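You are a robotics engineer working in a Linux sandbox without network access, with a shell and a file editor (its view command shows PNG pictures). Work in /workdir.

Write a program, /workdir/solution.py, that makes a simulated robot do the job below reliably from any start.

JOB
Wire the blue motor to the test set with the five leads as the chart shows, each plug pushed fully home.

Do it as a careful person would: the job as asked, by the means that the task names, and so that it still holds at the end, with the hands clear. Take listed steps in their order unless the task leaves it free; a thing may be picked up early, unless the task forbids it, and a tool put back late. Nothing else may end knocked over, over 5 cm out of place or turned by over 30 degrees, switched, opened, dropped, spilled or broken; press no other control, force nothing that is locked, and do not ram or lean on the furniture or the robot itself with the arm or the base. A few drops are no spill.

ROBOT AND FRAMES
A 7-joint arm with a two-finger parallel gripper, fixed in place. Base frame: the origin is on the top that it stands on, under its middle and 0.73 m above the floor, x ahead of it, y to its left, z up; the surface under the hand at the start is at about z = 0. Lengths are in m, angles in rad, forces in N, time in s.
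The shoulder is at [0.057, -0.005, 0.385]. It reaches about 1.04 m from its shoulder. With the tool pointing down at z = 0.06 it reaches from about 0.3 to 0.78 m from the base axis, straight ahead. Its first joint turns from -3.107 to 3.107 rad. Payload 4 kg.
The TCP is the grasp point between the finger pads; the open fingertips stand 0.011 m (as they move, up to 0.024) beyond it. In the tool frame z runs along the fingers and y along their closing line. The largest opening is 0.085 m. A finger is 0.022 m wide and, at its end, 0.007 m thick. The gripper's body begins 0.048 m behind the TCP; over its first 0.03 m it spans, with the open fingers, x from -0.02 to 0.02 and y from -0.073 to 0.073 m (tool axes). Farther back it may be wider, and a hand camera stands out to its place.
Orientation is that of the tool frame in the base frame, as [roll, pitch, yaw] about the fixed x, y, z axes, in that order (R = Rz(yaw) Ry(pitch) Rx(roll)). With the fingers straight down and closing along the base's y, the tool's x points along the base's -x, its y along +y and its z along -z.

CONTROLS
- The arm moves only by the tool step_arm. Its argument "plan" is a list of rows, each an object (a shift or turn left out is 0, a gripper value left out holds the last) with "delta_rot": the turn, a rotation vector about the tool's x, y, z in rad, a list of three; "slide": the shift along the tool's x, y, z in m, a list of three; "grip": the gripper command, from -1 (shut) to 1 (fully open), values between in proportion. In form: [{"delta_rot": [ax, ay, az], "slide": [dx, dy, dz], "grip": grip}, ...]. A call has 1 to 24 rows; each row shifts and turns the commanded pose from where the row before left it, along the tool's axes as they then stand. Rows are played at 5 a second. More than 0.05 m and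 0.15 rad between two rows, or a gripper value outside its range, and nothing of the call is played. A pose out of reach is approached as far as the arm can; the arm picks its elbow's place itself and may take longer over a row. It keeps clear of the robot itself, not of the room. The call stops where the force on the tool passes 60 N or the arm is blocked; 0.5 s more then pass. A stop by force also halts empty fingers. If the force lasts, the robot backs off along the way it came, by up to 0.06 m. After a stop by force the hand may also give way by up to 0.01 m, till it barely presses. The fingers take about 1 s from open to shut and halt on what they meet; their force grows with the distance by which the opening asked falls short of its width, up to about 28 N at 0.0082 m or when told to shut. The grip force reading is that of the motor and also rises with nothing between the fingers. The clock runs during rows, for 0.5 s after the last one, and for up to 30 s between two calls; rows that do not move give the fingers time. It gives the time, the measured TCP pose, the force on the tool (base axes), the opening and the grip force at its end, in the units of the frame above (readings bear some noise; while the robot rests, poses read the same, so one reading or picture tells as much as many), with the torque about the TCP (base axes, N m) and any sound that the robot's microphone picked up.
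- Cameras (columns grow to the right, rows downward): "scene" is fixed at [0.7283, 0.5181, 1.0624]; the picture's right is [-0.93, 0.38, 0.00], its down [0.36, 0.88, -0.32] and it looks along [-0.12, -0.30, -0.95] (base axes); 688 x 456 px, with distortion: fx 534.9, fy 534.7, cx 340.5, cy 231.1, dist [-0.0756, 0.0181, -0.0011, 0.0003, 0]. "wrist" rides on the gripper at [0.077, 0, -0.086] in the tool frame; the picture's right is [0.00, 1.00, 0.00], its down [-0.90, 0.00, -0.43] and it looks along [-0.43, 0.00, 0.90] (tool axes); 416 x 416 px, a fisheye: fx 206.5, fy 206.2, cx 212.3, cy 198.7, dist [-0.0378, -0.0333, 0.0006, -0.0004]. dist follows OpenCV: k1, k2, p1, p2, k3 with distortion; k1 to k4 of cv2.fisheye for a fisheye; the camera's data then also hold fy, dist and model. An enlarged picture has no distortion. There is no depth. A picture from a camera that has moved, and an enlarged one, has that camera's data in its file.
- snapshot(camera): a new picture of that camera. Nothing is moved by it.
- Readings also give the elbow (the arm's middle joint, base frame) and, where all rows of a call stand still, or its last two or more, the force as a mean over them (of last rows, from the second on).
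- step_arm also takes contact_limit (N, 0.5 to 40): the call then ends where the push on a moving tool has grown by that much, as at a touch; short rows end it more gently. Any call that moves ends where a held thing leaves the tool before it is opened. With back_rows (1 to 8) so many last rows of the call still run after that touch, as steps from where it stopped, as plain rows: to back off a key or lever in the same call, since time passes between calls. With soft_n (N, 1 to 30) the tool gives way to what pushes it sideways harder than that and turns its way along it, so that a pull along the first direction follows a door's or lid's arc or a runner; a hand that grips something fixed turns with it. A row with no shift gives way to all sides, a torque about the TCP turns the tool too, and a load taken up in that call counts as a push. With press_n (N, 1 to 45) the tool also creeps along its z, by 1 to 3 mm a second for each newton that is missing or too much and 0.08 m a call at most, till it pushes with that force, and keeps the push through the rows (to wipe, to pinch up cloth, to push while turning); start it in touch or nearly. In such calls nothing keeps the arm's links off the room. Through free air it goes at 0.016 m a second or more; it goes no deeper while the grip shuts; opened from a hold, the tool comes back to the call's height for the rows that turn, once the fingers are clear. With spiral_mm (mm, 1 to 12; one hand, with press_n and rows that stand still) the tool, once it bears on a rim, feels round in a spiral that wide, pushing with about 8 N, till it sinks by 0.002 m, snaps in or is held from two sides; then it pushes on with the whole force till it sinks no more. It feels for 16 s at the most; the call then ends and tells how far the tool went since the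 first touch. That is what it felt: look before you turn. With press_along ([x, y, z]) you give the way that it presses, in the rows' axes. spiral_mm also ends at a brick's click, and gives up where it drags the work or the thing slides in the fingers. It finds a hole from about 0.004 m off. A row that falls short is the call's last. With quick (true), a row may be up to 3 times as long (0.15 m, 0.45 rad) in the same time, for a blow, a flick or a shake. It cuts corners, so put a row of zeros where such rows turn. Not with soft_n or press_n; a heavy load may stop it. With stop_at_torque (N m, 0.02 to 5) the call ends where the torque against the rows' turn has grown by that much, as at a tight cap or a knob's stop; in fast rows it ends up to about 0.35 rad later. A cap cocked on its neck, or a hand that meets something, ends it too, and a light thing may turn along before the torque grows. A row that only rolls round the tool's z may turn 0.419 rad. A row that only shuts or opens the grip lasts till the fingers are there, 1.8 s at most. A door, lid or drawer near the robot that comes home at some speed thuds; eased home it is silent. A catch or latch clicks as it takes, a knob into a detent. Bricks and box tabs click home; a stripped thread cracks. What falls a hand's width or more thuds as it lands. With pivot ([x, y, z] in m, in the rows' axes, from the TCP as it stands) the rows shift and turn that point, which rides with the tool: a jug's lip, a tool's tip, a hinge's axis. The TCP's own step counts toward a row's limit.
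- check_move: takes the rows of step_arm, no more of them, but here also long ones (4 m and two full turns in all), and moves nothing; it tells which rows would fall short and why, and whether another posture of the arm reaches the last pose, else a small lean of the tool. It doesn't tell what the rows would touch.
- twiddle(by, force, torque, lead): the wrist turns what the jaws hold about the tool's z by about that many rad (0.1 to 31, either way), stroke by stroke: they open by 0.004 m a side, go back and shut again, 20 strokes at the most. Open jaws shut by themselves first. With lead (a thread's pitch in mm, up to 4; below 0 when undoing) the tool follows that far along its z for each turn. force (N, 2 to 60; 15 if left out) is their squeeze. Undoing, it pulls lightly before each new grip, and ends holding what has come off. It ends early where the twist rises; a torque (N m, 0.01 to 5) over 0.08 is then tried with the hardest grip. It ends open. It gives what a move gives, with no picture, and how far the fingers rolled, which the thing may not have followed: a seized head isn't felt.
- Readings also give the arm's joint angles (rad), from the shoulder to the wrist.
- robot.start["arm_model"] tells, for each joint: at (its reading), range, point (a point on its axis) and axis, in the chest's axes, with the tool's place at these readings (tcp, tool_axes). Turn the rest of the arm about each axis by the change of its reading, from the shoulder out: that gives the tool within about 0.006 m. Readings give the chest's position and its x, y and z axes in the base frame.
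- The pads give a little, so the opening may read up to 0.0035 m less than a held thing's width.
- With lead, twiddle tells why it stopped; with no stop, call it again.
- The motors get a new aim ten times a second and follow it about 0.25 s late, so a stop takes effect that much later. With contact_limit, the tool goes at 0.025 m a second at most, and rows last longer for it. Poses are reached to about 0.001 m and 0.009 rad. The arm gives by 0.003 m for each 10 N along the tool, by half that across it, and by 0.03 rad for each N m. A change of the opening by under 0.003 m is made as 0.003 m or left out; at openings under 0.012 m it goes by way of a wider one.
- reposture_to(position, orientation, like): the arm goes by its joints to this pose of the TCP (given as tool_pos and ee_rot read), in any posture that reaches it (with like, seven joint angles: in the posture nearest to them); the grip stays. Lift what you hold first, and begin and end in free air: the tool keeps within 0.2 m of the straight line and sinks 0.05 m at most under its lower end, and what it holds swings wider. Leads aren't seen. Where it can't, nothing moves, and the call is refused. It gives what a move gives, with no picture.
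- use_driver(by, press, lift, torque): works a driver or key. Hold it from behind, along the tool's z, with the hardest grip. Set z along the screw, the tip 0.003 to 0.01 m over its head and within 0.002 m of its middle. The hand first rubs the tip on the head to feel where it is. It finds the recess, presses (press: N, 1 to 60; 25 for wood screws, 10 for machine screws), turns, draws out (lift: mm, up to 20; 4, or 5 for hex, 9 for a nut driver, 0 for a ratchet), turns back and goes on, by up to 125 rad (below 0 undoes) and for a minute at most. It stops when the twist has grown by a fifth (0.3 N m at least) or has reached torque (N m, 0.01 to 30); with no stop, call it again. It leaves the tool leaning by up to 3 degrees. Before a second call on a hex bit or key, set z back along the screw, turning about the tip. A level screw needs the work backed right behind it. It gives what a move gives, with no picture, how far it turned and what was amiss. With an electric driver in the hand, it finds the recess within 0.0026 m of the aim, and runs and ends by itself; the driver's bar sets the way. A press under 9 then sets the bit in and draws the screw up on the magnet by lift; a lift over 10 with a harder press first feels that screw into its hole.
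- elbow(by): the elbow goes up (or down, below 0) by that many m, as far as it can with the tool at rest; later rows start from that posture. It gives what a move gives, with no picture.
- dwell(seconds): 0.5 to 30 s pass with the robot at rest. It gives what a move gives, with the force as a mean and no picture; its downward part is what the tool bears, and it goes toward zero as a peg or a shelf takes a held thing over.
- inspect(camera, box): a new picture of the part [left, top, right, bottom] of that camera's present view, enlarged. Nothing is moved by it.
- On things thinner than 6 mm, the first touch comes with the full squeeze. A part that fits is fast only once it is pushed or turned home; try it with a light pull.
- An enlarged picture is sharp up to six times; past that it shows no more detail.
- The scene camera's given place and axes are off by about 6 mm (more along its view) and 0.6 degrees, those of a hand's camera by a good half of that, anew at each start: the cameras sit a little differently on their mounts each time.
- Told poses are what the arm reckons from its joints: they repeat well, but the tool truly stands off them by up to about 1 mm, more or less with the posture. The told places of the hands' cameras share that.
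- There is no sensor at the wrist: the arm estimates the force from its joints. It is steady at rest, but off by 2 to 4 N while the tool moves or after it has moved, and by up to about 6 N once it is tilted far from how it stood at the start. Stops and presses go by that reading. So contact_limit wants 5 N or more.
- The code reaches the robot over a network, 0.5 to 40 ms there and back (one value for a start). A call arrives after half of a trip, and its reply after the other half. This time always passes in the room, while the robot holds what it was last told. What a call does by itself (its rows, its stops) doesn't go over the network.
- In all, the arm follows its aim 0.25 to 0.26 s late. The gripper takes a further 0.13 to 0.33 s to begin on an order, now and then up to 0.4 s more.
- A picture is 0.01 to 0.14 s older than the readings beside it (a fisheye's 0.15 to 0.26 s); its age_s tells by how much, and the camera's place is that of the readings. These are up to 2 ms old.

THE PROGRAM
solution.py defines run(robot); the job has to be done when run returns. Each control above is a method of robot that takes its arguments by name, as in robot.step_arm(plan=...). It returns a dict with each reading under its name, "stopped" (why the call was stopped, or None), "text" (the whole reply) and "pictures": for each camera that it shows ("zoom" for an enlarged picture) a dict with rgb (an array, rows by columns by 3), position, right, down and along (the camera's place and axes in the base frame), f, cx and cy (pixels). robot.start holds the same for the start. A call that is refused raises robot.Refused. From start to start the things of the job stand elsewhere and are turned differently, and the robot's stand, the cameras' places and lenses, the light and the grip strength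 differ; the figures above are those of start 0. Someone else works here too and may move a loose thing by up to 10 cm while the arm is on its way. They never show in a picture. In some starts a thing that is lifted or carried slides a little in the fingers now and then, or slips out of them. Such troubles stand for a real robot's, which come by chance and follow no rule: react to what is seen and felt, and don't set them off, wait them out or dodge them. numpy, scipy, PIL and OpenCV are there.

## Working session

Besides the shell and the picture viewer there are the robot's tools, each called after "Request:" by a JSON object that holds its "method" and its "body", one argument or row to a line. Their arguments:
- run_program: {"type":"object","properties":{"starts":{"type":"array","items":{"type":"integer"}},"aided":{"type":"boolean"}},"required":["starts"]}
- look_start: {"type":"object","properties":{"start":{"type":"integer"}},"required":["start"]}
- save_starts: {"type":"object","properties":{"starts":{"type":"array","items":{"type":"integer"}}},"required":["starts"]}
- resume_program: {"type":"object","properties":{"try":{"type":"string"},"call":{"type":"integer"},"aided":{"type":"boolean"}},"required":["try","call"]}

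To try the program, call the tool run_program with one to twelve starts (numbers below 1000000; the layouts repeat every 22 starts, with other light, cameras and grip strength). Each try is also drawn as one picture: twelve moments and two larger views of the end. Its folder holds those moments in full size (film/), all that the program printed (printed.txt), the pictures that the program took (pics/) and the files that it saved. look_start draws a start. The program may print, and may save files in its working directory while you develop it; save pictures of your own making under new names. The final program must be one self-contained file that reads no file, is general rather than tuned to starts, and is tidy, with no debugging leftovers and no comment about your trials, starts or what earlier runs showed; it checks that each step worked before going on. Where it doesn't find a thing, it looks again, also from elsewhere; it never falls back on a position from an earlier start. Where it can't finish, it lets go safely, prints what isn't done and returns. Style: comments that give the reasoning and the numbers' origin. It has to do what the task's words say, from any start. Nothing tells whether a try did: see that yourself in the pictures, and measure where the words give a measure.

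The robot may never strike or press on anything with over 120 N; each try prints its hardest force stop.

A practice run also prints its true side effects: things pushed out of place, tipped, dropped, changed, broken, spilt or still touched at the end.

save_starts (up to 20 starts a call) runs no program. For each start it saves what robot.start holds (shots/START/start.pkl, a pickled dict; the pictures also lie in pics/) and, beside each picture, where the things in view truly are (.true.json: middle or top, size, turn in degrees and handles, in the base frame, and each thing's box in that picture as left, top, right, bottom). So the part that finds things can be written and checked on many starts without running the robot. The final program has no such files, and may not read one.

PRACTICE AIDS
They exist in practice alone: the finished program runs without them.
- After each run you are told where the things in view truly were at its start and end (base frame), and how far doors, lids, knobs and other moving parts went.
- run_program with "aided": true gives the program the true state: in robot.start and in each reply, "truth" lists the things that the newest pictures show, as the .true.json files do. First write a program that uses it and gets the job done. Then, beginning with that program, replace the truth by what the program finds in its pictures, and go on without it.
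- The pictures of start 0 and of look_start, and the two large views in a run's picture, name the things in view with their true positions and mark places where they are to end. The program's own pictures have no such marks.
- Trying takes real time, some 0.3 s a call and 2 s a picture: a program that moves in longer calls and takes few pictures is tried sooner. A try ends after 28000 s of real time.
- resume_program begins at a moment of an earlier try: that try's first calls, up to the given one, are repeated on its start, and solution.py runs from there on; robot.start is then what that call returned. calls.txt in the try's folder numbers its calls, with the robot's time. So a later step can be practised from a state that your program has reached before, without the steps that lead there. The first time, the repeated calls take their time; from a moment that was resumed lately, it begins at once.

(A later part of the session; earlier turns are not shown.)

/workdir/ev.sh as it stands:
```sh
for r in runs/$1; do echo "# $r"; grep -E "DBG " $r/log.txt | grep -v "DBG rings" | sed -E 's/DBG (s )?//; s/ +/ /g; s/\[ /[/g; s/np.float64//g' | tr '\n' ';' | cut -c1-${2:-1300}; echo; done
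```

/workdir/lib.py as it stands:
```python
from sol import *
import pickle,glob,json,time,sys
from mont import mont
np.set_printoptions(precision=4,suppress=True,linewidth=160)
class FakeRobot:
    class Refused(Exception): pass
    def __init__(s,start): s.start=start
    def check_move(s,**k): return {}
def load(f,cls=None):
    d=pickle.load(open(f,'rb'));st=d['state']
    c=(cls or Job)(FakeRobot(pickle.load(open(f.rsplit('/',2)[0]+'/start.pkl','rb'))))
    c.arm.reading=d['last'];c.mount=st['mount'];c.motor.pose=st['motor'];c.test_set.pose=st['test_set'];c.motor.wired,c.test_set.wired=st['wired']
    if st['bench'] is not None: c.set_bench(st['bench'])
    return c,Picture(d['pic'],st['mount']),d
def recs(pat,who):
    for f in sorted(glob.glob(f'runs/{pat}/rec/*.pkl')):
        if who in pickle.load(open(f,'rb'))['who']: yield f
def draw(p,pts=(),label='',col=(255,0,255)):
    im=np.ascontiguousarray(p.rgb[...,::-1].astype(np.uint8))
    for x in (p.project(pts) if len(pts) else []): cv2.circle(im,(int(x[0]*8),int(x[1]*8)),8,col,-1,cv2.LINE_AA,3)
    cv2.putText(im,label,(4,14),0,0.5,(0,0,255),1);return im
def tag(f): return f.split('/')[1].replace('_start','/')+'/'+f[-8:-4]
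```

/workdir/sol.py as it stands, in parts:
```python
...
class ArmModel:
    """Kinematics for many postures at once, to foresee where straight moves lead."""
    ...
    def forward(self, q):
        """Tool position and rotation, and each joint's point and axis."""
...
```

Request:
{"method": "run_program", "body": {
  "starts": [110,111,112,113,114,115,116,117,118,119,120,121]
}}

```text
start 110: the program ran to its end; ended at 1067 s after 746 calls; force stops 0; side effects: none; picture: runs/057_start110/film.png
truly, at the start (base frame, m): red test lead middle [0.563, 0.268, 0.002]; red plug middle [0.873, 0.281, 0.006], turned 30.0 degrees; red plug middle [0.254, 0.255, 0.006], turned 52.0 degrees; black test lead middle [0.631, 0.202, 0.003]; black plug middle [0.939, 0.188, 0.006], turned 84.0 degrees; black plug middle [0.326, 0.225, 0.006], turned -75.0 degrees; yellow test lead middle [0.492, 0.32, 0.002]; yellow plug middle [0.801, 0.315, 0.006], turned 62.0 degrees; yellow plug middle [0.182, 0.325, 0.006], turned 51.0 degrees; blue test lead middle [0.461, 0.215, 0.002]; blue plug middle [0.765, 0.227, 0.006], turned 109.0 degrees; blue plug middle [0.155, 0.202, 0.006], turned 93.0 degrees; green test lead middle [0.488, 0.289, 0.002]; green plug middle [0.796, 0.298, 0.006], turned 91.0 degrees; green plug middle [0.179, 0.295, 0.006], turned 80.0 degrees
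truly, at the end (base frame, m): red test lead middle [0.537, 0.147, 0.124]; red plug middle [0.74, 0.116, 0.081], turned 84.0 degrees; red plug middle [0.416, 0.034, 0.149], turned -62.0 degrees; black test lead middle [0.529, 0.155, 0.093]; black plug middle [0.701, 0.11, 0.081], turned 99.0 degrees; black plug middle [0.371, 0.085, 0.149], turned -137.0 degrees; yellow test lead middle [0.525, 0.157, 0.091]; yellow plug middle [0.661, 0.104, 0.081], turned 143.0 degrees; yellow plug middle [0.408, 0.074, 0.149], turned -151.0 degrees; blue test lead middle [0.483, 0.156, 0.126]; blue plug middle [0.622, 0.098, 0.081], turned -82.0 degrees; blue plug middle [0.379, 0.045, 0.149], turned 118.0 degrees; green test lead middle [0.46, 0.163, 0.126]; green plug middle [0.582, 0.092, 0.081], turned 99.0 degrees; green plug middle [0.343, 0.056, 0.149], turned -63.0 degrees; motor test set middle [0.667, 0.066, 0.035], turned -172.0 degrees

start 111: the program ran to its end; ended at 856 s after 599 calls; force stops 0; side effects: none; picture: runs/057_start111/film.png
truly, at the start (base frame, m): red test lead middle [0.685, -0.085, 0.002]; red plug middle [0.914, -0.293, 0.006], turned 7.0 degrees; red plug middle [0.456, 0.123, 0.006], turned -3.0 degrees; black test lead middle [0.599, -0.115, 0.002]; black plug middle [0.812, -0.339, 0.006], turned 15.0 degrees; black plug middle [0.385, 0.109, 0.006], turned 24.0 degrees; yellow test lead middle [0.672, -0.003, 0.002]; yellow plug middle [0.894, -0.217, 0.006], turned 19.0 degrees; yellow plug middle [0.448, 0.212, 0.006], turned 14.0 degrees; blue test lead middle [0.544, -0.002, 0.002]; blue plug middle [0.758, -0.226, 0.006], turned 12.0 degrees; blue plug middle [0.329, 0.221, 0.006], turned 30.0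 degrees; green test lead middle [0.592, 0.03, 0.002]; green plug middle [0.817, -0.183, 0.006], turned 33.0 degrees; green plug middle [0.367, 0.242, 0.006], turned 35.0 degrees; wiring chart middle [0.513, -0.572, 0.133], turned 130.0 degrees
truly, at the end (base frame, m): red test lead middle [0.576, -0.121, 0.127]; red plug middle [0.669, -0.299, 0.081], turned 43.0 degrees; red plug middle [0.43, -0.106, 0.149], turned -115.0 degrees; black test lead middle [0.554, -0.095, 0.116]; black plug middle [0.642, -0.269, 0.081], turned 42.0 degrees; black plug middle [0.394, -0.05, 0.149], turned -116.0 degrees; yellow test lead middle [0.579, -0.093, 0.102]; yellow plug middle [0.615, -0.24, 0.081], turned 42.0 degrees; yellow plug middle [0.428, -0.066, 0.149], turned -115.0 degrees; blue test lead middle [0.442, -0.176, 0.101]; blue plug middle [0.588, -0.21, 0.081], turned 42.0 degrees; blue plug middle [0.396, -0.09, 0.149], turned -99.0 degrees; green test lead middle [0.426, -0.172, 0.112]; green plug middle [0.561, -0.181, 0.081], turned 43.0 degrees; green plug middle [0.361, -0.074, 0.149], turned -100.0 degrees; motor test set middle [0.587, -0.265, 0.035], turned 132.0 degrees

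start 112: the program ran to its end; ended at 881 s after 641 calls; force stops 0; side effects: none; picture: runs/057_start112/film.png
truly, at the start (base frame, m): red test lead middle [0.494, 0.326, 0.003]; red plug middle [0.799, 0.316, 0.006], turned 71.0 degrees; red plug middle [0.186, 0.348, 0.006], turned 89.0 degrees; black test lead middle [0.504, 0.336, 0.005]; black plug middle [0.804, 0.373, 0.006], turned -91.0 degrees; black plug middle [0.205, 0.294, 0.006], turned 119.0 degrees; yellow test lead middle [0.439, 0.434, 0.002]; yellow plug middle [0.748, 0.441, 0.006], turned 64.0 degrees; yellow plug middle [0.129, 0.426, 0.006], turned 59.0 degrees; blue test lead middle [0.418, 0.312, 0.004]; blue plug middle [0.722, 0.336, 0.006], turned 107.0 degrees; blue plug middle [0.112, 0.311, 0.006], turned -89.0 degrees; green test lead middle [0.417, 0.376, 0.002]; green plug middle [0.726, 0.386, 0.006], turned 79.0 degrees; green plug middle [0.107, 0.365, 0.006], turned 80.0 degrees; wiring chart middle [0.652, -0.068, 0.133], turned -171.0 degrees
truly, at the end (base frame, m): red test lead middle [0.493, 0.245, 0.13]; red plug middle [0.685, 0.199, 0.081], turned -5.0 degrees; red plug middle [0.368, 0.144, 0.149], turned 21.0 degrees; black test lead middle [0.458, 0.251, 0.091]; black plug middle [0.645, 0.202, 0.081], turned 84.0 degrees; black plug middle [0.317, 0.189, 0.149], turned -69.0 degrees; yellow test lead middle [0.453, 0.268, 0.096]; yellow plug middle [0.605, 0.206, 0.081], turned 84.0 degrees; yellow plug middle [0.355, 0.183, 0.149], turned -54.0 degrees; blue test lead middle [0.434, 0.259, 0.093]; blue plug middle [0.565, 0.21, 0.081], turned -6.0 degrees; blue plug middle [0.331, 0.15, 0.149], turned -84.0 degrees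; green test lead middle [0.419, 0.254, 0.093]; green plug middle [0.526, 0.214, 0.081], turned 84.0 degrees; green plug middle [0.293, 0.156, 0.149], turned -70.0 degrees; motor test set middle [0.602, 0.168, 0.035], turned 175.0 degrees

start 113: the program ran to its end; ended at 1037 s after 682 calls; force stops 0; side effects: none; picture: runs/057_start113/film.png
truly, at the start (base frame, m): red test lead middle [0.602, 0.346, 0.003]; red plug middle [0.908, 0.382, 0.006], turned -87.0 degrees; red plug middle [0.295, 0.308, 0.006], turned 91.0 degrees; black test lead middle [0.621, 0.315, 0.002]; black plug middle [0.927, 0.279, 0.006], turned -113.0 degrees; black plug middle [0.316, 0.349, 0.006], turned 106.0 degrees; yellow test lead middle [0.52, 0.476, 0.002]; yellow plug middle [0.83, 0.476, 0.006], turned 63.0 degrees; yellow plug middle [0.211, 0.474, 0.006], turned 58.0 degrees; blue test lead middle [0.492, 0.365, 0.003]; blue plug middle [0.8, 0.354, 0.008], turned 88.0 degrees; blue plug middle [0.183, 0.359, 0.006], turned -88.0 degrees; green test lead middle [0.453, 0.438, 0.002]; green plug middle [0.762, 0.447, 0.006], turned 78.0 degrees; green plug middle [0.144, 0.429, 0.006], turned 80.0 degrees; blue motor middle [0.392, 0.196, 0.069], turned 178.0 degrees
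truly, at the end (base frame, m): red test lead middle [0.544, 0.279, 0.131]; red plug middle [0.748, 0.241, 0.081], turned 82.0 degrees; red plug middle [0.429, 0.178, 0.149], turned -62.0 degrees; black test lead middle [0.533, 0.297, 0.101]; black plug middle [0.708, 0.247, 0.081], turned 82.0 degrees; black plug middle [0.374, 0.216, 0.149], turned -65.0 degrees; yellow test lead middle [0.522, 0.311, 0.1]; yellow plug middle [0.669, 0.253, 0.081], turned 81.0 degrees; yellow plug middle [0.412, 0.215, 0.149], turned -62.0 degrees; blue test lead middle [0.496, 0.167, 0.1]; blue plug middle [0.629, 0.259, 0.081], turned 81.0 degrees; blue plug middle [0.391, 0.18, 0.149], turned -63.0 degrees; green test lead middle [0.459, 0.173, 0.099]; green plug middle [0.59, 0.266, 0.081], turned 81.0 degrees; green plug middle [0.354, 0.181, 0.149], turned -48.0 degrees; motor test set middle [0.663, 0.216, 0.035], turned 171.0 degrees

start 114: the program ran to its end; ended at 913 s after 630 calls; force stops 0; side effects: none; picture: runs/057_start114/film.png
truly, at the start (base frame, m): red test lead middle [0.573, 0.286, 0.003]; red plug middle [0.88, 0.258, 0.006], turned 64.0 degrees; red plug middle [0.275, 0.353, 0.006], turned 73.0 degrees; black test lead middle [0.586, 0.328, 0.002]; black plug middle [0.885, 0.363, 0.006], turned 78.0 degrees; black plug middle [0.286, 0.292, 0.006], turned -33.0 degrees; yellow test lead middle [0.487, 0.433, 0.002]; yellow plug middle [0.796, 0.429, 0.006], turned 62.0 degrees; yellow plug middle [0.177, 0.437, 0.006], turned 57.0 degrees; blue test lead middle [0.494, 0.321, 0.005]; blue plug middle [0.797, 0.315, 0.006], turned -100.0 degrees; blue plug middle [0.19, 0.339, 0.006], turned 77.0 degrees; green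 test lead middle [0.49, 0.402, 0.002]; green plug middle [0.8, 0.4, 0.006], turned 76.0 degrees; green plug middle [0.181, 0.402, 0.006], turned 78.0 degrees; blue motor middle [0.381, 0.143, 0.069], turned -163.0 degrees
truly, at the end (base frame, m): red test lead middle [0.538, 0.237, 0.109]; red plug middle [0.735, 0.2, 0.081], turned 128.0 degrees; red plug middle [0.423, 0.138, 0.149], turned -103.0 degrees; black test lead middle [0.51, 0.243, 0.092]; black plug middle [0.695, 0.204, 0.081], turned 83.0 degrees; black plug middle [0.358, 0.155, 0.149], turned -118.0 degrees; yellow test lead middle [0.492, 0.253, 0.105]; yellow plug middle [0.656, 0.209, 0.081], turned 84.0 degrees; yellow plug middle [0.394, 0.166, 0.149], turned -72.0 degrees; blue test lead middle [0.499, 0.246, 0.093]; blue plug middle [0.616, 0.213, 0.081], turned 127.0 degrees; blue plug middle [0.387, 0.126, 0.149], turned -103.0 degrees; green test lead middle [0.425, 0.231, 0.095]; green plug middle [0.576, 0.218, 0.081], turned 84.0 degrees; green plug middle [0.35, 0.115, 0.149], turned -58.0 degrees; motor test set middle [0.651, 0.171, 0.035], turned 174.0 degrees

start 115: the program ran to its end; ended at 901 s after 615 calls; force stops 0; side effects: none; picture: runs/057_start115/film.png
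truly, at the start (base frame, m): red test lead middle [0.601, -0.034, 0.003]; red plug middle [0.81, -0.262, 0.006], turned -60.0 degrees; red plug middle [0.395, 0.198, 0.007], turned 127.0 degrees; black test lead middle [0.489, -0.033, 0.003]; black plug middle [0.718, -0.24, 0.006], turned 42.0 degrees; black plug middle [0.263, 0.178, 0.006], turned -126.0 degrees; yellow test lead middle [0.672, -0.024, 0.002]; yellow plug middle [0.869, -0.263, 0.006], turned 22.0 degrees; yellow plug middle [0.474, 0.213, 0.006], turned -4.0 degrees; blue test lead middle [0.581, -0.128, 0.002]; blue plug middle [0.769, -0.365, 0.006], turned -73.0 degrees; blue plug middle [0.407, 0.115, 0.006], turned 44.0 degrees; green test lead middle [0.546, 0.054, 0.002]; green plug middle [0.788, -0.139, 0.007], turned 145.0 degrees; green plug middle [0.312, 0.255, 0.006], turned 39.0 degrees
truly, at the end (base frame, m): red test lead middle [0.519, -0.115, 0.114]; red plug middle [0.616, -0.291, 0.081], turned 113.0 degrees; red plug middle [0.365, -0.086, 0.149], turned -141.0 degrees; black test lead middle [0.488, -0.082, 0.111]; black plug middle [0.591, -0.259, 0.081], turned 39.0 degrees; black plug middle [0.34, -0.024, 0.149], turned -111.0 degrees; yellow test lead middle [0.514, -0.08, 0.091]; yellow plug middle [0.566, -0.228, 0.081], turned 24.0 degrees; yellow plug middle [0.371, -0.046, 0.149], turned -126.0 degrees; blue test lead middle [0.489, -0.074, 0.095]; blue plug middle [0.541, -0.196, 0.081], turned 37.0 degrees; blue plug middle [0.334, -0.064, 0.149], turned -156.0 degrees; green test lead middle [0.437, -0.033, 0.098]; green plug middle [0.516, -0.165, 0.081], turned 39.0 degrees; green plug middle [0.304, -0.042, 0.149], turned -81.0 degrees; motor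 test set middle [0.536, -0.251, 0.035], turned 128.0 degrees

start 116: the program ran to its end; ended at 1044 s after 687 calls; force stops 0; side effects: none; picture: runs/057_start116/film.png
truly, at the start (base frame, m): red test lead middle [0.563, 0.249, 0.008]; red plug middle [0.871, 0.229, 0.006], turned 90.0 degrees; red plug middle [0.255, 0.264, 0.006], turned -87.0 degrees; black test lead middle [0.627, 0.254, 0.005]; black plug middle [0.935, 0.282, 0.006], turned 90.0 degrees; black plug middle [0.322, 0.199, 0.007], turned -81.0 degrees; yellow test lead middle [0.557, 0.323, 0.002]; yellow plug middle [0.866, 0.308, 0.006], turned 61.0 degrees; yellow plug middle [0.248, 0.337, 0.006], turned 47.0 degrees; blue test lead middle [0.465, 0.235, 0.002]; blue plug middle [0.772, 0.222, 0.006], turned 104.0 degrees; blue plug middle [0.158, 0.247, 0.006], turned 88.0 degrees; green test lead middle [0.433, 0.294, 0.002]; green plug middle [0.742, 0.295, 0.006], turned 78.0 degrees; green plug middle [0.123, 0.292, 0.006], turned 79.0 degrees; blue motor middle [0.365, 0.095, 0.069], turned 174.0 degrees
truly, at the end (base frame, m): red test lead middle [0.536, 0.159, 0.12]; red plug middle [0.723, 0.1, 0.081], turned -97.0 degrees; red plug middle [0.401, 0.074, 0.149], turned 130.0 degrees; black test lead middle [0.508, 0.171, 0.105]; black plug middle [0.683, 0.105, 0.081], turned -52.0 degrees; black plug middle [0.348, 0.116, 0.149], turned 9.0 degrees; yellow test lead middle [0.503, 0.182, 0.091]; yellow plug middle [0.643, 0.11, 0.081], turned 83.0 degrees; yellow plug middle [0.386, 0.112, 0.149], turned -96.0 degrees; blue test lead middle [0.5, 0.173, 0.1]; blue plug middle [0.604, 0.115, 0.081], turned 83.0 degrees; blue plug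 middle [0.363, 0.078, 0.149], turned -141.0 degrees; green test lead middle [0.435, 0.085, 0.176]; green plug middle [0.564, 0.12, 0.081], turned 83.0 degrees; green plug middle [0.326, 0.082, 0.149], turned -36.0 degrees; motor test set middle [0.638, 0.072, 0.035], turned 173.0 degrees

start 117: the program ran to its end; ended at 1293 s after 852 calls; force stops 0; side effects: none; picture: runs/057_start117/film.png
truly, at the start (base frame, m): red test lead middle [0.451, 0.414, 0.002]; red plug middle [0.757, 0.432, 0.006], turned 85.0 degrees; red plug middle [0.145, 0.396, 0.006], turned 67.0 degrees; black test lead middle [0.365, 0.294, 0.002]; black plug middle [0.673, 0.325, 0.006], turned 67.0 degrees; black plug middle [0.057, 0.262, 0.006], turned 76.0 degrees; yellow test lead middle [0.486, 0.382, 0.005]; yellow plug middle [0.783, 0.37, 0.006], turned 85.0 degrees; yellow plug middle [0.203, 0.464, 0.006], turned -108.0 degrees; blue test lead middle [0.315, 0.355, 0.002]; blue plug middle [0.624, 0.361, 0.006], turned 51.0 degrees; blue plug middle [0.005, 0.348, 0.006], turned 77.0 degrees; green test lead middle [0.343, 0.432, 0.002]; green plug middle [0.652, 0.449, 0.006], turned 77.0 degrees; green plug middle [0.035, 0.414, 0.006], turned 84.0 degrees; blue motor middle [0.266, 0.255, 0.069], turned 179.0 degrees
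truly, at the end (base frame, m): red test lead middle [0.437, 0.318, 0.11]; red plug middle [0.626, 0.254, 0.081], turned 96.0 degrees; red plug middle [0.308, 0.242, 0.149], turned -58.0 degrees; black test lead middle [0.416, 0.318, 0.105]; black plug middle [0.587, 0.25, 0.081], turned 140.0 degrees; black plug middle [0.25, 0.277, 0.149], turned -133.0 degrees; yellow test lead middle [0.403, 0.332, 0.098]; yellow plug middle [0.547, 0.246, 0.081], turned 95.0 degrees; yellow plug middle [0.288, 0.278, 0.149], turned -75.0 degrees; blue test lead middle [0.389, 0.306, 0.107]; blue plug middle [0.507, 0.242, 0.081], turned 96.0 degrees; blue plug middle [0.27, 0.241, 0.149], turned -58.0 degrees; green test lead middle [0.331, 0.322, 0.1]; green plug middle [0.467, 0.238, 0.081], turned 110.0 degrees; green plug middle [0.232, 0.24, 0.149], turned -73.0 degrees; motor test set middle [0.55, 0.208, 0.035], turned -174.0 degrees

start 118: the program ran to its end; ended at 1111 s after 747 calls; force stops 0; side effects: none; picture: runs/057_start118/film.png
truly, at the start (base frame, m): red test lead middle [0.519, 0.247, 0.003]; red plug middle [0.828, 0.26, 0.006], turned 86.0 degrees; red plug middle [0.212, 0.265, 0.007], turned 164.0 degrees; black test lead middle [0.538, 0.164, 0.003]; black plug middle [0.847, 0.159, 0.006], turned 82.0 degrees; black plug middle [0.229, 0.167, 0.006], turned 9.0 degrees; yellow test lead middle [0.603, 0.323, 0.002]; yellow plug middle [0.912, 0.314, 0.006], turned 61.0 degrees; yellow plug middle [0.293, 0.331, 0.006], turned 56.0 degrees; blue test lead middle [0.494, 0.182, 0.002]; blue plug middle [0.796, 0.214, 0.006], turned 94.0 degrees; blue plug middle [0.192, 0.136, 0.006], turned -80.0 degrees;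 green test lead middle [0.413, 0.256, 0.003]; green plug middle [0.717, 0.293, 0.006], turned 96.0 degrees; green plug middle [0.108, 0.235, 0.006], turned 94.0 degrees; wiring chart middle [0.605, -0.193, 0.133], turned -173.0 degrees
truly, at the end (base frame, m): red test lead middle [0.545, 0.133, 0.15]; red plug middle [0.726, 0.1, 0.081], turned 44.0 degrees; red plug middle [0.418, 0.061, 0.149], turned -71.0 degrees; black test lead middle [0.549, 0.148, 0.105]; black plug middle [0.687, 0.09, 0.081], turned 17.0 degrees; black plug middle [0.358, 0.092, 0.149], turned -175.0 degrees; yellow test lead middle [0.526, 0.166, 0.098]; yellow plug middle [0.648, 0.081, 0.081], turned 104.0 degrees; yellow plug middle [0.396, 0.095, 0.149], turned -130.0 degrees; blue test lead middle [0.461, 0.153, 0.118]; blue plug middle [0.609, 0.072, 0.081], turned 118.0 degrees; blue plug middle [0.38, 0.058, 0.149], turned -85.0 degrees; green test lead middle [0.464, 0.127, 0.156]; green plug middle [0.57, 0.062, 0.081], turned 132.0 degrees; green plug middle [0.342, 0.055, 0.149], turned -129.0 degrees; motor test set middle [0.657, 0.044, 0.035], turned -167.0 degrees

start 119: the program ran to its end; ended at 992 s after 703 calls; force stops 0; side effects: none; picture: runs/057_start119/film.png
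truly, at the start (base frame, m): red test lead middle [0.548, 0.294, 0.002]; red plug middle [0.858, 0.288, 0.006], turned 48.0 degrees; red plug middle [0.239, 0.299, 0.006], turned 36.0 degrees; black test lead middle [0.523, 0.232, 0.002]; black plug middle [0.833, 0.229, 0.006], turned 60.0 degrees; black plug middle [0.214, 0.235, 0.006], turned 70.0 degrees; yellow test lead middle [0.554, 0.379, 0.002]; yellow plug middle [0.863, 0.383, 0.006], turned 63.0 degrees; yellow plug middle [0.244, 0.374, 0.006], turned 59.0 degrees; blue test lead middle [0.435, 0.279, 0.002]; blue plug middle [0.744, 0.275, 0.006], turned 57.0 degrees; blue plug middle [0.125, 0.281, 0.006], turned 75.0 degrees; green test lead middle [0.439, 0.328, 0.002]; green plug middle [0.749, 0.325, 0.006], turned 76.0 degrees; green plug middle [0.13, 0.329, 0.006], turned 78.0 degrees; wiring chart middle [0.674, -0.124, 0.133], turned -177.0 degrees
truly, at the end (base frame, m): red test lead middle [0.551, 0.233, 0.126]; red plug middle [0.736, 0.178, 0.081], turned 94.0 degrees; red plug middle [0.421, 0.128, 0.149], turned -60.0 degrees; black test lead middle [0.505, 0.224, 0.106]; black plug middle [0.696, 0.176, 0.081], turned 92.0 degrees; black plug middle [0.357, 0.149, 0.149], turned -75.0 degrees; yellow test lead middle [0.508, 0.245, 0.104]; yellow plug middle [0.656, 0.173, 0.081], turned 93.0 degrees; yellow plug middle [0.394, 0.158, 0.149], turned -76.0 degrees; blue test lead middle [0.467, 0.232, 0.117]; blue plug middle [0.617, 0.171, 0.081], turned 94.0 degrees; blue plug middle [0.384, 0.119, 0.149], turned -76.0 degrees; green test lead middle [0.429, 0.224, 0.112]; green plug middle [0.577, 0.168, 0.081], turned 93.0 degrees; green plug middle [0.348, 0.109, 0.149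], turned -61.0 degrees; motor test set middle [0.659, 0.135, 0.035], turned -177.0 degrees

start 120: the program ran to its end; ended at 1216 s after 830 calls; force stops 0; side effects: none; picture: runs/057_start120/film.png
truly, at the start (base frame, m): red test lead middle [0.62, 0.329, 0.004]; red plug middle [0.927, 0.304, 0.006], turned 81.0 degrees; red plug middle [0.315, 0.371, 0.006], turned 69.0 degrees; black test lead middle [0.481, 0.227, 0.002]; black plug middle [0.786, 0.277, 0.006], turned 70.0 degrees; black plug middle [0.175, 0.176, 0.006], turned 80.0 degrees; yellow test lead middle [0.491, 0.432, 0.002]; yellow plug middle [0.801, 0.436, 0.006], turned 63.0 degrees; yellow plug middle [0.182, 0.428, 0.006], turned 58.0 degrees; blue test lead middle [0.552, 0.35, 0.002]; blue plug middle [0.858, 0.371, 0.006], turned -87.0 degrees; blue plug middle [0.244, 0.338, 0.006], turned 66.0 degrees; green test lead middle [0.451, 0.333, 0.004]; green plug middle [0.754, 0.386, 0.007], turned -169.0 degrees; green plug middle [0.146, 0.29, 0.006], turned 96.0 degrees; blue motor middle [0.376, 0.194, 0.069], turned -175.0 degrees
truly, at the end (base frame, m): red test lead middle [0.565, 0.255, 0.096]; red plug middle [0.736, 0.202, 0.081], turned 126.0 degrees; red plug middle [0.423, 0.185, 0.149], turned -128.0 degrees; black test lead middle [0.514, 0.26, 0.091]; black plug middle [0.697, 0.196, 0.081], turned 98.0 degrees; black plug middle [0.362, 0.214, 0.149], turned -82.0 degrees; yellow test lead middle [0.507, 0.27, 0.098]; yellow plug middle [0.657, 0.19, 0.081], turned 99.0 degrees; yellow plug middle [0.399, 0.219, 0.149], turned -83.0 degrees; blue test lead middle [0.485, 0.257, 0.094]; blue plug middle [0.618, 0.185,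 0.081], turned 113.0 degrees; blue plug middle [0.385, 0.18, 0.149], turned -127.0 degrees; green test lead middle [0.456, 0.259, 0.094]; green plug middle [0.578, 0.179, 0.081], turned 114.0 degrees; green plug middle [0.347, 0.176, 0.149], turned -82.0 degrees; motor test set middle [0.663, 0.153, 0.035], turned -172.0 degrees

start 121: the program ran to its end; ended at 888 s after 647 calls; force stops 0; side effects: none; picture: runs/057_start121/film.png
truly, at the start (base frame, m): red test lead middle [0.49, 0.207, 0.002]; red plug middle [0.8, 0.212, 0.006], turned 51.0 degrees; red plug middle [0.181, 0.202, 0.006], turned 40.0 degrees; black test lead middle [0.554, 0.25, 0.002]; black plug middle [0.863, 0.263, 0.006], turned 63.0 degrees; black plug middle [0.245, 0.237, 0.006], turned 73.0 degrees; yellow test lead middle [0.478, 0.376, 0.002]; yellow plug middle [0.787, 0.37, 0.006], turned 62.0 degrees; yellow plug middle [0.168, 0.381, 0.006], turned 57.0 degrees; blue test lead middle [0.459, 0.264, 0.002]; blue plug middle [0.768, 0.279, 0.006], turned 61.0 degrees; blue plug middle [0.15, 0.247, 0.006], turned 79.0 degrees; green test lead middle [0.478, 0.341, 0.002]; green plug middle [0.788, 0.336, 0.006], turned 76.0 degrees; green plug middle [0.169, 0.346, 0.006], turned 78.0 degrees; blue motor middle [0.381, 0.107, 0.069], turned 166.0 degrees
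truly, at the end (base frame, m): red test lead middle [0.541, 0.184, 0.131]; red plug middle [0.743, 0.137, 0.081], turned 75.0 degrees; red plug middle [0.414, 0.082, 0.149], turned -59.0 degrees; black test lead middle [0.52, 0.203, 0.11]; black plug middle [0.703, 0.137, 0.081], turned 104.0 degrees; black plug middle [0.368, 0.13, 0.149], turned -89.0 degrees; yellow test lead middle [0.518, 0.212, 0.105]; yellow plug middle [0.663, 0.138, 0.081], turned 103.0 degrees; yellow plug middle [0.405, 0.121, 0.149], turned -75.0 degrees; blue test lead middle [0.487, 0.05, 0.111]; blue plug middle [0.623, 0.138, 0.081], turned 104.0 degrees; blue plug middle [0.377, 0.091, 0.149], turned -60.0 degrees; green test lead middle [0.44, 0.07, 0.096]; green plug middle [0.583, 0.138, 0.081], turned 104.0 degrees; green plug middle [0.34, 0.1, 0.149], turned -74.0 degrees; motor test set middle [0.663, 0.1, 0.035], turned 179.0 degrees
```

```bash
cd /workdir; cat res.py; ./ev.sh '048_start79' 2500 | tr ';' '\n' | cut -c1-170; grep -n "DBG =====\|DBG sling\|DBG back" -B1 runs/048_start79/log.txt | cut -c1-100 | head -20; cat shots.py; cat t4.py
```

```text
from exp import *
def go(rb):
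    c=resumed(rb,'048_start79',215);arm=c.arm;T=c.footing()
    grip=STOPPER_GRIPS[0];p0=lying_plug(0,0,0);held=inverse(grip.pose(p0))@p0
    root=apply(T,(.02,.07,0));pt=lambda:apply(arm.pose@held,(0,0,-grip.back))
    L=np.linalg.norm(pt()-root);out('DBG L',L)
    def at(length,az,el,side,off=70):
        a=bearing(T[:3,0]);pull=hand_rotation(a+rad(az),rad(90+el))[:,2]
        R=turn(pull*rad(side-az))@hand_rotation(a+rad(az),rad(90+el-42+off))
        return frame(root+length*pull+R@(0,0,grip.back),R)@inverse(held)
    AZ,EL=20,80
    best=[]
    for side in (-15,):
        way=[at(L-.015,110,80,(95+side)/2,48),at(L-.015,AZ,EL,side),at(.56,AZ,EL,side)]
        best.append((round(float(arm.model.follow(arm.joints,in_steps(arm.pose,way),c.obstacles()+[BENCH])[1][0]),2),side,way))
    out('DBG',[b[:2] for b in best]);way=max(best,key=lambda b:min(b[0],.5)-abs(b[1]-20)/500)[2]
    arm.attempt(way[:2],step=.015,angle=.08);c.debug('shot')
    side=max(best,key=lambda b:min(b[0],.5)-abs(b[1]-20)/500)[1]
    plan=[(.45,AZ,EL,0),(.5,AZ,EL,0),(.53,AZ,EL,1)]
    plan+=[(.5,AZ,EL,0),(.54,AZ,EL,0),(.5,AZ,EL,0),(.542,AZ,EL,0),(.5,AZ,EL,0),(.545,AZ,EL,1)]
    for L,az,el,pic in plan:
        ok=arm.attempt([at(L,az,el,side)],step=.008,contact_limit=40)
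        if pic or not ok: out('DBG s',rb.n,L,(apply(inverse(T),pt())*1000).round().astype(int),(T[:3,:3].T@arm.force).round().astype(int),arm.gap,(arm.reading['stopped'] or '')[:44],arm.sounds)
        if pic: shot(c,apply(T,(.13,.06,0)),.07)
    root=apply(T,(.11,.07,0))
    for az,el,F in((90,68,20),(100,58,15),(105,48,12),(105,48,16),(85,55,12),(60,80,26)):
        p=at(.50,az,el,side+(az-20)*.5,70+(80-el)*.3)
        ok=arm.attempt([p],step=.015,angle=.08,contact_limit=25)
        d=pt()-root;d/=np.linalg.norm(d)
        ok=arm.play([{}]*16,press_n=F,press_along=(arm.pose[:3,:3].T@d).tolist())
        out('DBG p',rb.n,az,el,(apply(inverse(T),pt())*1000).round().astype(int),(T[:3,:3].T@arm.force).round().astype(int),arm.gap,(arm.reading['stopped'] or '')[:44],arm.sounds,arm.joints.round(1))
        shot(c,apply(T,(.13,.06,0)),.07)
        if np.linalg.norm(arm.force)<5: break
# runs/048_start79
prop {'black': (0.004), 'red': (0.156), 'green': (0.202), 'blue': (0.121), 'yellow': (0.225)}
peel [0.015, 0.018, 0.349, 0.0, 0.0, 0.0] 58.0
peeled [255 6 12] [-7 -2 -2] 0.0128
peeled [252 31 17] [-8 -4 -3] 0.0128
peeled [243 55 20] [-7 -6 -3] 0.0128
peeled [231 77 20] [-6 -6 -3] 0.0128
peeled [213 97 19] [-4 -5 -2] 0.0128
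peeled [193 114 19] [-3 -6 -2] 0.0128
peeled [194 117 17] [-6 -10 -2] 0.0128
peel [0.015, 0.018, 0.611, 0.209, 1.0, 0.0] 18.0
peeled [-356 171 18] [8 -5 -1] 0.0128
peeled [-318 222 18] [6 -8 0] 0.0128
peeled [-269 264 18] [5 -5 0] 0.0128
peeled [-212 297 19] [2 -7 0] 0.0128
peeled [-148 315 19] [1 -4 0] 0.0128
peeled [-82 320 17] [-1 -6 -1] 0.0128
peeled [-75 345 17] [-1 -5 0] 0.0128
back 0.028 [0.345 0.336 0.018] -0.082
sling [0.046, 0.015, 0.838, 0.0, 1.0, 0.0] [0.41 0.34 0.56] [0.17 0.31 0.02]
slung 0.205 [1 0 -1] 0.0024 
slung 0.232 [1 -2 -1] 0.0024 
slung 0.259 [2 -3 -8] 0.0024 
slung 0.279 [4 -10 -27] 0.0024 
slung 0.323 [6 -10 -22] 0.0024 
slung 0.346 [7 -10 -24] 0.0024 
slung 0.378 [12 -6 -25] 0.0024 
slung 0.405 [7 -9 -27] 0.0024 
slung 0.434 [6 -8 -26] 0.0024 
slung 0.462 [7 -5 -23] 0.0024 
slung 0.486 [6 -4 -18] 0.0024 
slung 0.494 [15 -6 -42] 0.0024 
===== height [0.5754 0.177 0.0719]
===== END 0 t 427.6 real 406


168-167 step t 217.7 p [0.5515, 0.4823, 0.0413] F [3.1, -2.4, -0.4] gap 0.0128 q [0.9, 1.6, -0.6, 0.
169:DBG back 0.028 [0.345 0.336 0.018] -0.082
--
189-189 step t 249.8 p [0.3346, 0.348, 0.274] F [1.1, -0.3, -0.7] gap 0.0216 q [1.0, 0.6, -0.6, 2.1,
190:DBG sling [0.046, 0.015, 0.838, 0.0, 1.0, 0.0] [0.41 0.34 0.56] [0.17 0.31 0.02]
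--
321-318 pic wrist f 206.5 work/trouble_in/survey/snapshot
322:DBG ===== height [0.5754 0.177  0.0719]
323:DBG ===== END 0 t 427.6 real 406
from lib import *
ims=[]
for run in sys.argv[1:]:
    run=run.replace('/','_start')
    for f in sorted(glob.glob(f'runs/{run}/rec/*.pkl')):
        d=pickle.load(open(f,'rb'))
        if d['pic']['rgb'].shape[1]>600: ims.append(draw(load(f)[1],label=run[-2:]+' '+f[-8:-4]))
mont(ims,'v/m.png',5,260)
from lib import *
ims=[draw(load(f)[1],label=f[-8:-4]) for f in sorted(glob.glob(f'runs/{sys.argv[1]}/rec/*.pkl'))]
mont(ims,'v/m.png',4,260)
```

```bash
cd /workdir; sed -n '/^class Arm/,$p' src/a_base.py
```

```text
class ArmModel:
    """Kinematics for many postures at once, to foresee where straight moves lead."""

    def __init__(self, start):
        model, chest = start["arm_model"], np.array(start["chest position"])
        self.at = np.array(model["at"])
        self.low, self.high = np.array(model["range"]).T
        self.points = np.array(model["point"]) + chest
        self.axes = np.array(model["axis"]) / np.linalg.norm(model["axis"], axis=1)[:, None]
        self.tool = frame(np.array(model["tcp"]) + chest,
                          Rotation.from_matrix(np.array(model["tool_axes"]).T).as_matrix())

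    def forward(self, q):
        """Tool position and rotation, and each joint's point and axis."""
        rotation, shift = np.tile(np.eye(3), (len(q), 1, 1)), np.zeros((len(q), 3))
        points, axes = [], []
        for point, axis, angle in zip(self.points, self.axes, (q - self.at).T):
            points.append(rotation @ point + shift)
            axes.append(rotation @ axis)
            rotation = rotation @ turn(angle[:, None] * axis)
            shift = points[-1] - rotation @ point
        return (rotation @ self.tool[:3, 3] + shift, rotation @ self.tool[:3, :3],
                np.stack(points, 1), np.stack(axes, 1))

    def solve(self, q, pose, rounds):
        """Least joint motion to the pose, as the robot does it; also tells who got there."""
        for _ in range(rounds):
            position, rotation, points, axes = self.forward(q)
            # Angles count as the arc that they make at 0.3 m, the length of the hand.
            error = np.c_[pose[:3, 3] - position, 0.3 * rotvec(pose[:3, :3] @ rotation.transpose(0, 2, 1))]
            jacobian = np.concatenate([np.cross(axes, position[:, None] - points), 0.3 * axes], 2)
            normal = jacobian.transpose(0, 2, 1) @ jacobian + 2e-4 * np.eye(6)
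            step = (jacobian @ np.linalg.solve(normal, error[..., None]))[..., 0]
            step *= 0.4 / np.maximum(0.4, np.abs(step).max(1, keepdims=True))
            q = np.clip(q + step, self.low, self.high)
        return q, np.linalg.norm(error, axis=1) < 0.002

    def room(self, q, boxes):
        """Clearance of the links (0.05 m thick), and margin to the joints' ends."""
        points = self.forward(q)[2]
        # Upper arm, forearm and the first half of the wrist; the rest counts as hand.
        links = np.stack([points[:, a] + part * length * (points[:, b] - points[:, a])
                          for a, b, length in ((2, 3, 1), (3, 5, 1), (5, 6, 0.5)) for part in (0.25, 0.5, 0.75, 1)], 1)
        # Singular postures count as ends, too: a straight elbow, and a straight wrist that would
        # have to bend across its hinge.  From there the arm may go on in either of two ways.
        margin = np.minimum.reduce([np.minimum(q - self.low, self.high - q).min(1), 0.7 * (np.abs(q[:, 3]) - 0.2),
                                    0.35 * np.hypot(np.cos(q[:, 4]), np.sin(q[:, 5]))])
        return clearance(boxes, links).min(1) - 0.05, margin

    def follow(self, q, poses, boxes):
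        """Postures at the end of the poses, and each run's merit (-inf where it fails)."""
        q, merit = q.copy(), np.full(len(q), np.inf)
        for pose in poses:
            alive = np.flatnonzero(merit > -np.inf)
            if not len(alive):
                break
            ahead, there = self.solve(q[alive], pose, 4)
            free, margin = self.room(ahead, boxes)
            # Where a joint has to leap, the real arm may go another way.
            leap = np.abs(ahead - q[alive]).max(1)
            good = there & (free > 0.012) & (margin > 0.06) & (leap < 0.55)
            here = np.minimum.reduce([free / 0.08, margin / 0.35, (0.6 - leap) / 0.3, np.ones(len(alive))])
            merit[alive] = np.minimum(merit[alive], np.where(good, here, -np.inf))
            q[alive] = ahead
        return q, merit

    def postures(self, pose):
        """A spread of postures for the pose: elbow swung either way, wrist flipped or not."""
        toward = bearing(pose[:3, 3] - 0.3 * pose[:3, 2])
        seeds = np.array([(toward + 0.55 * swing, 0.8, swing, 1.5, roll, bend, spin)
                          for swing in (-1.2, -0.6, 0.0, 0.6, 1.2) for roll in (-2.2, 0.0, 2.2)
                          for bend in (-1.0, 1.0) for spin in (-2.0, 0.0, 2.0)])
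        q, there = self.solve(seeds, pose, 25)
        return q[there & (q[:, 1] > -0.3)]


class Arm:
    """The robot's controls in terms of poses."""

    def __init__(self, robot):
        self.robot = robot
        self.reading = robot.start
        self.model = ArmModel(robot.start)
        self.wall = None
        self.sounds = ""        # all that was heard since someone cleared it

    @property
    def pose(self):
        return frame(self.reading["tool_pos"], Rotation.from_euler("xyz", self.reading["ee_rot"]).as_matrix())

    @property
    def joints(self):
        return np.array([self.reading["joint angles"]])

    @property
    def gap(self):
        return self.reading["finger_gap"]

    @property
    def force(self):
        return np.array(self.reading["contact_force"])

    @staticmethod
    def rows(poses):
        steps = [inverse(a) @ b for a, b in zip(poses, poses[1:])]
        return [{"slide": step[:3, 3].tolist(), "delta_rot": rotvec(step[:3, :3]).tolist()} for step in steps]

    def play(self, rows, **options):
        """Play rows; False if the call was stopped."""
        self.reading = self.robot.step_arm(plan=rows, **options)
        self.sounds += "".join(line for line in self.reading["text"].splitlines() if line.startswith("heard"))
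        return not self.reading["stopped"]

    def wall_room(self, poses):
        """The links' least distance from the wall, from here through the poses."""
        if self.wall is None:
            return np.inf
        postures = [self.joints]
        for pose in poses:
            postures.append(self.model.solve(postures[-1], pose, 3)[0])
        return self.model.room(np.vstack(postures[1:]), [self.wall])[0].min()

    def attempt(self, way, step=0.04, angle=0.13, **options):
        """Go through the poses on straight lines; False if the arm was stopped on the way."""
        poses = in_steps(self.pose, way, step, angle)
        rows = self.rows([self.pose] + poses)
        while rows:
            # The arm picks its elbow's place itself, and the model foresees that (to 0.03 m)
            # only for some 0.2 m.  So it goes in parts, and the elbow is raised off the wall.
            count = min(24, round(0.2 / step))
            if self.wall_room(poses[:count]) < 0.0:
                with contextlib.suppress(self.robot.Refused):
                    self.reading = self.robot.elbow(by=0.15)
                if self.wall_room(poses[:count]) < min(-0.02, self.wall_room([self.pose]) - 0.002):
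                    return False
            if not self.play(rows[:count], **options):
                return False
            rows, poses = rows[count:], poses[count:]
        return True

    def move(self, way, **options):
        if not self.attempt(way, **options):
            raise Trouble(f"the arm stopped: {self.reading['stopped'] or 'its elbow is at the wall'}")
        distance, angle = apart(self.pose, way[-1])
        if distance > 0.008 or angle > 0.05:
            raise Trouble("the arm fell short")

    def settle_at(self, pose, within=0.0006):
        """Move, then take out what joint friction leaves (about 0.001 m)."""
        for _ in range(4):
            self.move([pose], step=0.02)
            if apart(self.pose, pose)[0] < within:
                break

    def reaches(self, way):
        """The robot's own verdict on a way from here; it knows its body better than the model."""
        return not self.robot.check_move(plan=self.rows([self.pose] + list(way))[:24]).get("would fall short")

    def open_to(self, gap):
        self.play([{"grip": 2 * gap / FULL_GAP - 1}])

    def rest(self, seconds=0.5):
        self.reading = self.robot.dwell(seconds=seconds)

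    def swing(self, path):
        """Go by joints through the postures, in stages too short for the robot to take another way."""
        here = self.joints[0]
        for joints, following in zip(path, [*path[1:], np.inf]):
            if np.abs(following - here).max() > 0.9:
                here = joints
                position, rotation = (part[0] for part in self.model.forward(joints[None])[:2])
                try:
                    self.reading = self.robot.reposture_to(
                        position=position.tolist(), orientation=Rotation.from_matrix(rotation).as_euler("xyz").tolist(),
                        like=joints.tolist())
                except self.robot.Refused:
                    return False
                if self.reading["stopped"]:
                    raise Trouble(f"the arm stopped: {self.reading['stopped']}")
        return True

    def swing_path(self, goal, boxes):
        """Postures from here to the goal that keep off everything, or None."""
        parts = np.linspace(0, 1, 25)[1:, None]
        # An arm that starts too near to something must still be able to leave.
        least = min(0.01, self.model.room(self.joints, boxes)[0][0] - 0.003)
        for lift in (0.0, 0.3, 0.6):        # of the shoulder, half way
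            path = self.joints + parts * (goal - self.joints) - lift * np.sin(np.pi * parts) * np.eye(7)[1]
            poses = [frame(*pose) for pose in zip(*self.model.forward(path)[:2])]
            if (self.model.room(path, boxes)[0].min() > least
                    and hand_clearance(boxes + [CABLE_ZONE], poses, self.gap).min() > 0.012):
                return path
        return None

    def best_merit(self, way, boxes):
        return self.model.follow(self.model.postures(way[0]), in_steps(way[0], way), boxes)[1].max(initial=-np.inf)

    def travel(self, way, boxes, least=0.0):
        """Go to way[0] in a posture that does all the rest with the `least` merit; False if there is none."""
        model, rest, there = self.model, in_steps(way[0], way), in_steps(self.pose, way[:1])
        straight, merit = model.follow(self.joints, there, boxes)
        if (merit[0] > 0.3 and model.follow(straight, rest, boxes)[1][0] > max(least, 0.6)
                and hand_clearance(boxes, there, self.gap).min() > 0.01 and self.reaches(way)):
            self.move(way[:1])
            if model.follow(self.joints, rest, boxes)[1][0] > max(least, 0.3):
                return True
        q = np.vstack([straight, model.postures(way[0])])
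        merit = model.follow(q, rest, boxes)[1]
        if merit.max() <= least:
            return False
        # Among equals: the elbow high, and little way to go.
        liking = merit + 0.5 * model.forward(q)[2][:, 3, 2] - 0.03 * np.abs(q - self.joints).sum(1)
        paths = (self.swing_path(q[i], boxes) for i in np.argsort(-liking)[:15] if merit[i] > least)
        for path in itertools.islice((path for path in paths if path is not None), 3):
            if self.swing(path) and self.reaches(way):
                self.move(way[:1])
                return True
        return False
```

```bash
cd /workdir; mkdir -p x13; cat src_ctx14/[a-z]_*.py > sol13.py; cat > tq.py <<'E'
import re,sys,pickle,glob,numpy as np
from sol13 import *
np.set_printoptions(precision=1,suppress=True,linewidth=200)
def torques(m,q,F):
    p,R,pts,ax=m.forward(q)
    # masses at mid-links
    ends=np.concatenate([pts,p[:,None]],1)
    com=[(pts[:,1]+.25*(pts[:,3]-pts[:,1]),1.16,1),(pts[:,1]+.75*(pts[:,3]-pts[:,1]),1.16,2),(pts[:,3]+.3*(pts[:,5]-pts[:,3]),.93,3),(pts[:,3]+.85*(pts[:,5]-pts[:,3]),.68,4),(pts[:,5]+.2*(p-pts[:,5]),.68,5),(pts[:,5]+.45*(p-pts[:,5]),.5,6),(pts[:,5]+.7*(p-pts[:,5]),1.0,6)]
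    t=np.einsum('njk,njk->nj',ax,np.cross(p[:,None]-pts,F))
    for c,mass,j in com:
        g=np.einsum('njk,njk->nj',ax,np.cross(c[:,None]-pts,[0,0,-9.81*mass]));g[:,j+1:]=0;t+=g
    return t
if __name__=='__main__':
  for d in sys.argv[1:]:
    st=pickle.load(open(f'runs/{d}/start.pkl','rb'));m=ArmModel(st);print(d);last=None
    for l in open(f'runs/{d}/log.txt'):
        g=re.match(r'(\d+) step t \S+ p (\[.*?\]) F (\[.*?\]) gap \S+ q (\[.*?\])(.*)',l)
        if g:
            p,F,q=(np.array(eval(x)) for x in g.groups()[1:4])
            if F[2]<-24: print(g[1],(p*100).round(),F.round(),torques(m,q[None],F)[0].round(),g[5][:60])
E
python tq.py 048_start13 047_start13 053_start79 2>&1 | cut -c1-170 | awk 'NR%2==1' | head -50
```

```text
048_start13
053_start79
221 [70. 24. 50.] [ -2.  -1. -29.] [ -0.  29. -14.  24.  -6.  -4.   0.]  attempt/play 
251 [68. 32. 52.] [  1.  -5. -28.] [ -4.  32. -13.  23.  -8.  -4.   0.]  attempt/play 
253 [70. 18. 54.] [ -2.   4. -31.] [  3.  29. -14.  24.  -6.  -4.   0.]  attempt/play 
```

```bash
cd /workdir; sed -i 's/F\[2\]<-24/F[2]<-22/' tq.py; python tq.py $(cd runs; ls -d 04[3-9]_start* 05[0-4]_start*) 2>&1 | sed 's/attempt.play//; s/work.trouble_in.unprop.trouble_in.//' | cut -c1-130 | awk '/start/{n=0;name=$0;next}{n++; if(n%4==1) print name,$0}' | head -50
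```

```text
043_start13 127 [47. 27. 30.] [ 13.  -5. -26.] [-5. 28. 14. 10.  4.  0.  0.]  trouble_in/play 
043_start13 135 [45. 28. 35.] [ 11.  -4. -26.] [-5. 27. 12. 12.  4.  1.  0.]  trouble_in/play 
043_start13 143 [42. 30. 43.] [ 18.  -5. -42.] [-7. 32. 15. 17.  5.  1.  0.]  trouble_in/play 
043_start13 151 [42. 30. 43.] [ 16.  -4. -43.] [-6. 32. 14. 17.  5.  2.  0.]  trouble_in/play 
043_start57 127 [49. 31. 30.] [ 10.  -9. -25.] [-7. 33. 13. 14.  3. -1. -0.]  trouble_in/play 
043_start57 135 [47. 33. 34.] [ 11. -10. -29.] [-7. 34. 13. 14.  4.  0. -0.]  trouble_in/play 
043_start79 125 [48. 23. 31.] [  9.  -4. -25.] [-4. 28. 13. 11.  4.  1.  0.]  trouble_in/play 
043_start79 133 [47. 23. 36.] [ 13.  -3. -28.] [-4. 26. 13. 12.  5.  2.  0.]  trouble_in/play 
043_start79 141 [43. 24. 47.] [ 17.  -0. -44.] [-4. 32. 12. 16.  5.  4.  0.]  trouble_in/play 
043_start79 149 [43. 24. 48.] [ 19.  -3. -44.] [-5. 32. 13. 16.  6.  4.  0.]  trouble_in/play 
046_start79 211 [48. 29. 34.] [ 10.  -9. -27.] [-7. 31. 15. 13.  6. -0.  0.]  ouble_in/unprop/sling/ 
048_start79 211 [52. 29. 28.] [  4. -10. -27.] [-6. 31. 16. 16.  2. -5.  0.]  xpr>/trouble_in/sling/ 
048_start79 221 [49. 35. 43.] [  6.  -8. -26.] [-5. 29. 14. 17.  2. -3.  0.]  xpr>/trouble_in/sling/ 
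050_start79 217 [66. 25. 36.] [ -4.  -1. -23.] [  0.  27. -16.  17.  -3.  -2.   0.]   
050_start79 225 [69. 24. 43.] [ -1.   1. -25.] [  1.  26. -16.  19.  -5.  -2.   0.]   
050_start79 233 [70. 24. 50.] [ -1.  -1. -27.] [ -0.  29. -13.  22.  -6.  -4.   0.]   
052_start79 221 [73. 26. 42.] [ -5.  -2. -28.] [ -0.  35. -16.  21.  -6.  -3.   0.]   
053_start79 220 [69. 24. 45.] [ -2.  -1. -28.] [ -0.  27. -16.  20.  -5.  -2.   0.]   
053_start79 252 [70. 19. 53.] [  0.   4. -31.] [  2.  29. -14.  24.  -6.  -2.   0.]   
053_start79 260 [70. 18. 53.] [  0.   4. -24.] [  2.  27. -12.  21.  -4.  -3.   0.]   
054_start79 220 [69. 24. 45.] [ -2.  -2. -28.] [ -0.  28. -16.  21.  -5.  -3.   0.]   
054_start79 231 [70. 31. 51.] [ -1.  -4. -24.] [ -2.  33. -14.  20.  -7.  -4.   0.]   
054_start79 243 [70. 32. 52.] [ -0.  -5. -32.] [ -3.  35. -14.  25.  -8.  -6.   0.]   
054_start79 249 [70. 33. 52.] [ -0.  -5. -31.] [ -3.  37. -15.  24.  -7.  -5.   0.]   
```

```bash
cd /workdir; python shots.py 048/79 046/79; grep -n "peeled\|DBG peel" runs/048_start*/log.txt | awk -F: '{print $1}' | uniq -c; awk '/^[0-9]/{n=$1} /DBG (prop|peel |back|sling)/{print n,$0}' runs/048_start79/log.txt | cut -c1-100
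```

```text
     16 runs/048_start13/log.txt
     16 runs/048_start57/log.txt
     16 runs/048_start79/log.txt
87 DBG prop {'black': np.float64(0.004), 'red': np.float64(0.156), 'green': np.float64(0.202), 'blue
97 DBG peel [0.015, 0.018, 0.349, 0.0, 0.0, 0.0] 58.0
148 DBG peel [0.015, 0.018, 0.611, 0.209, 1.0, 0.0] 18.0
167 DBG back 0.028 [0.345 0.336 0.018] -0.082
189 DBG sling [0.046, 0.015, 0.838, 0.0, 1.0, 0.0] [0.41 0.34 0.56] [0.17 0.31 0.02]
```

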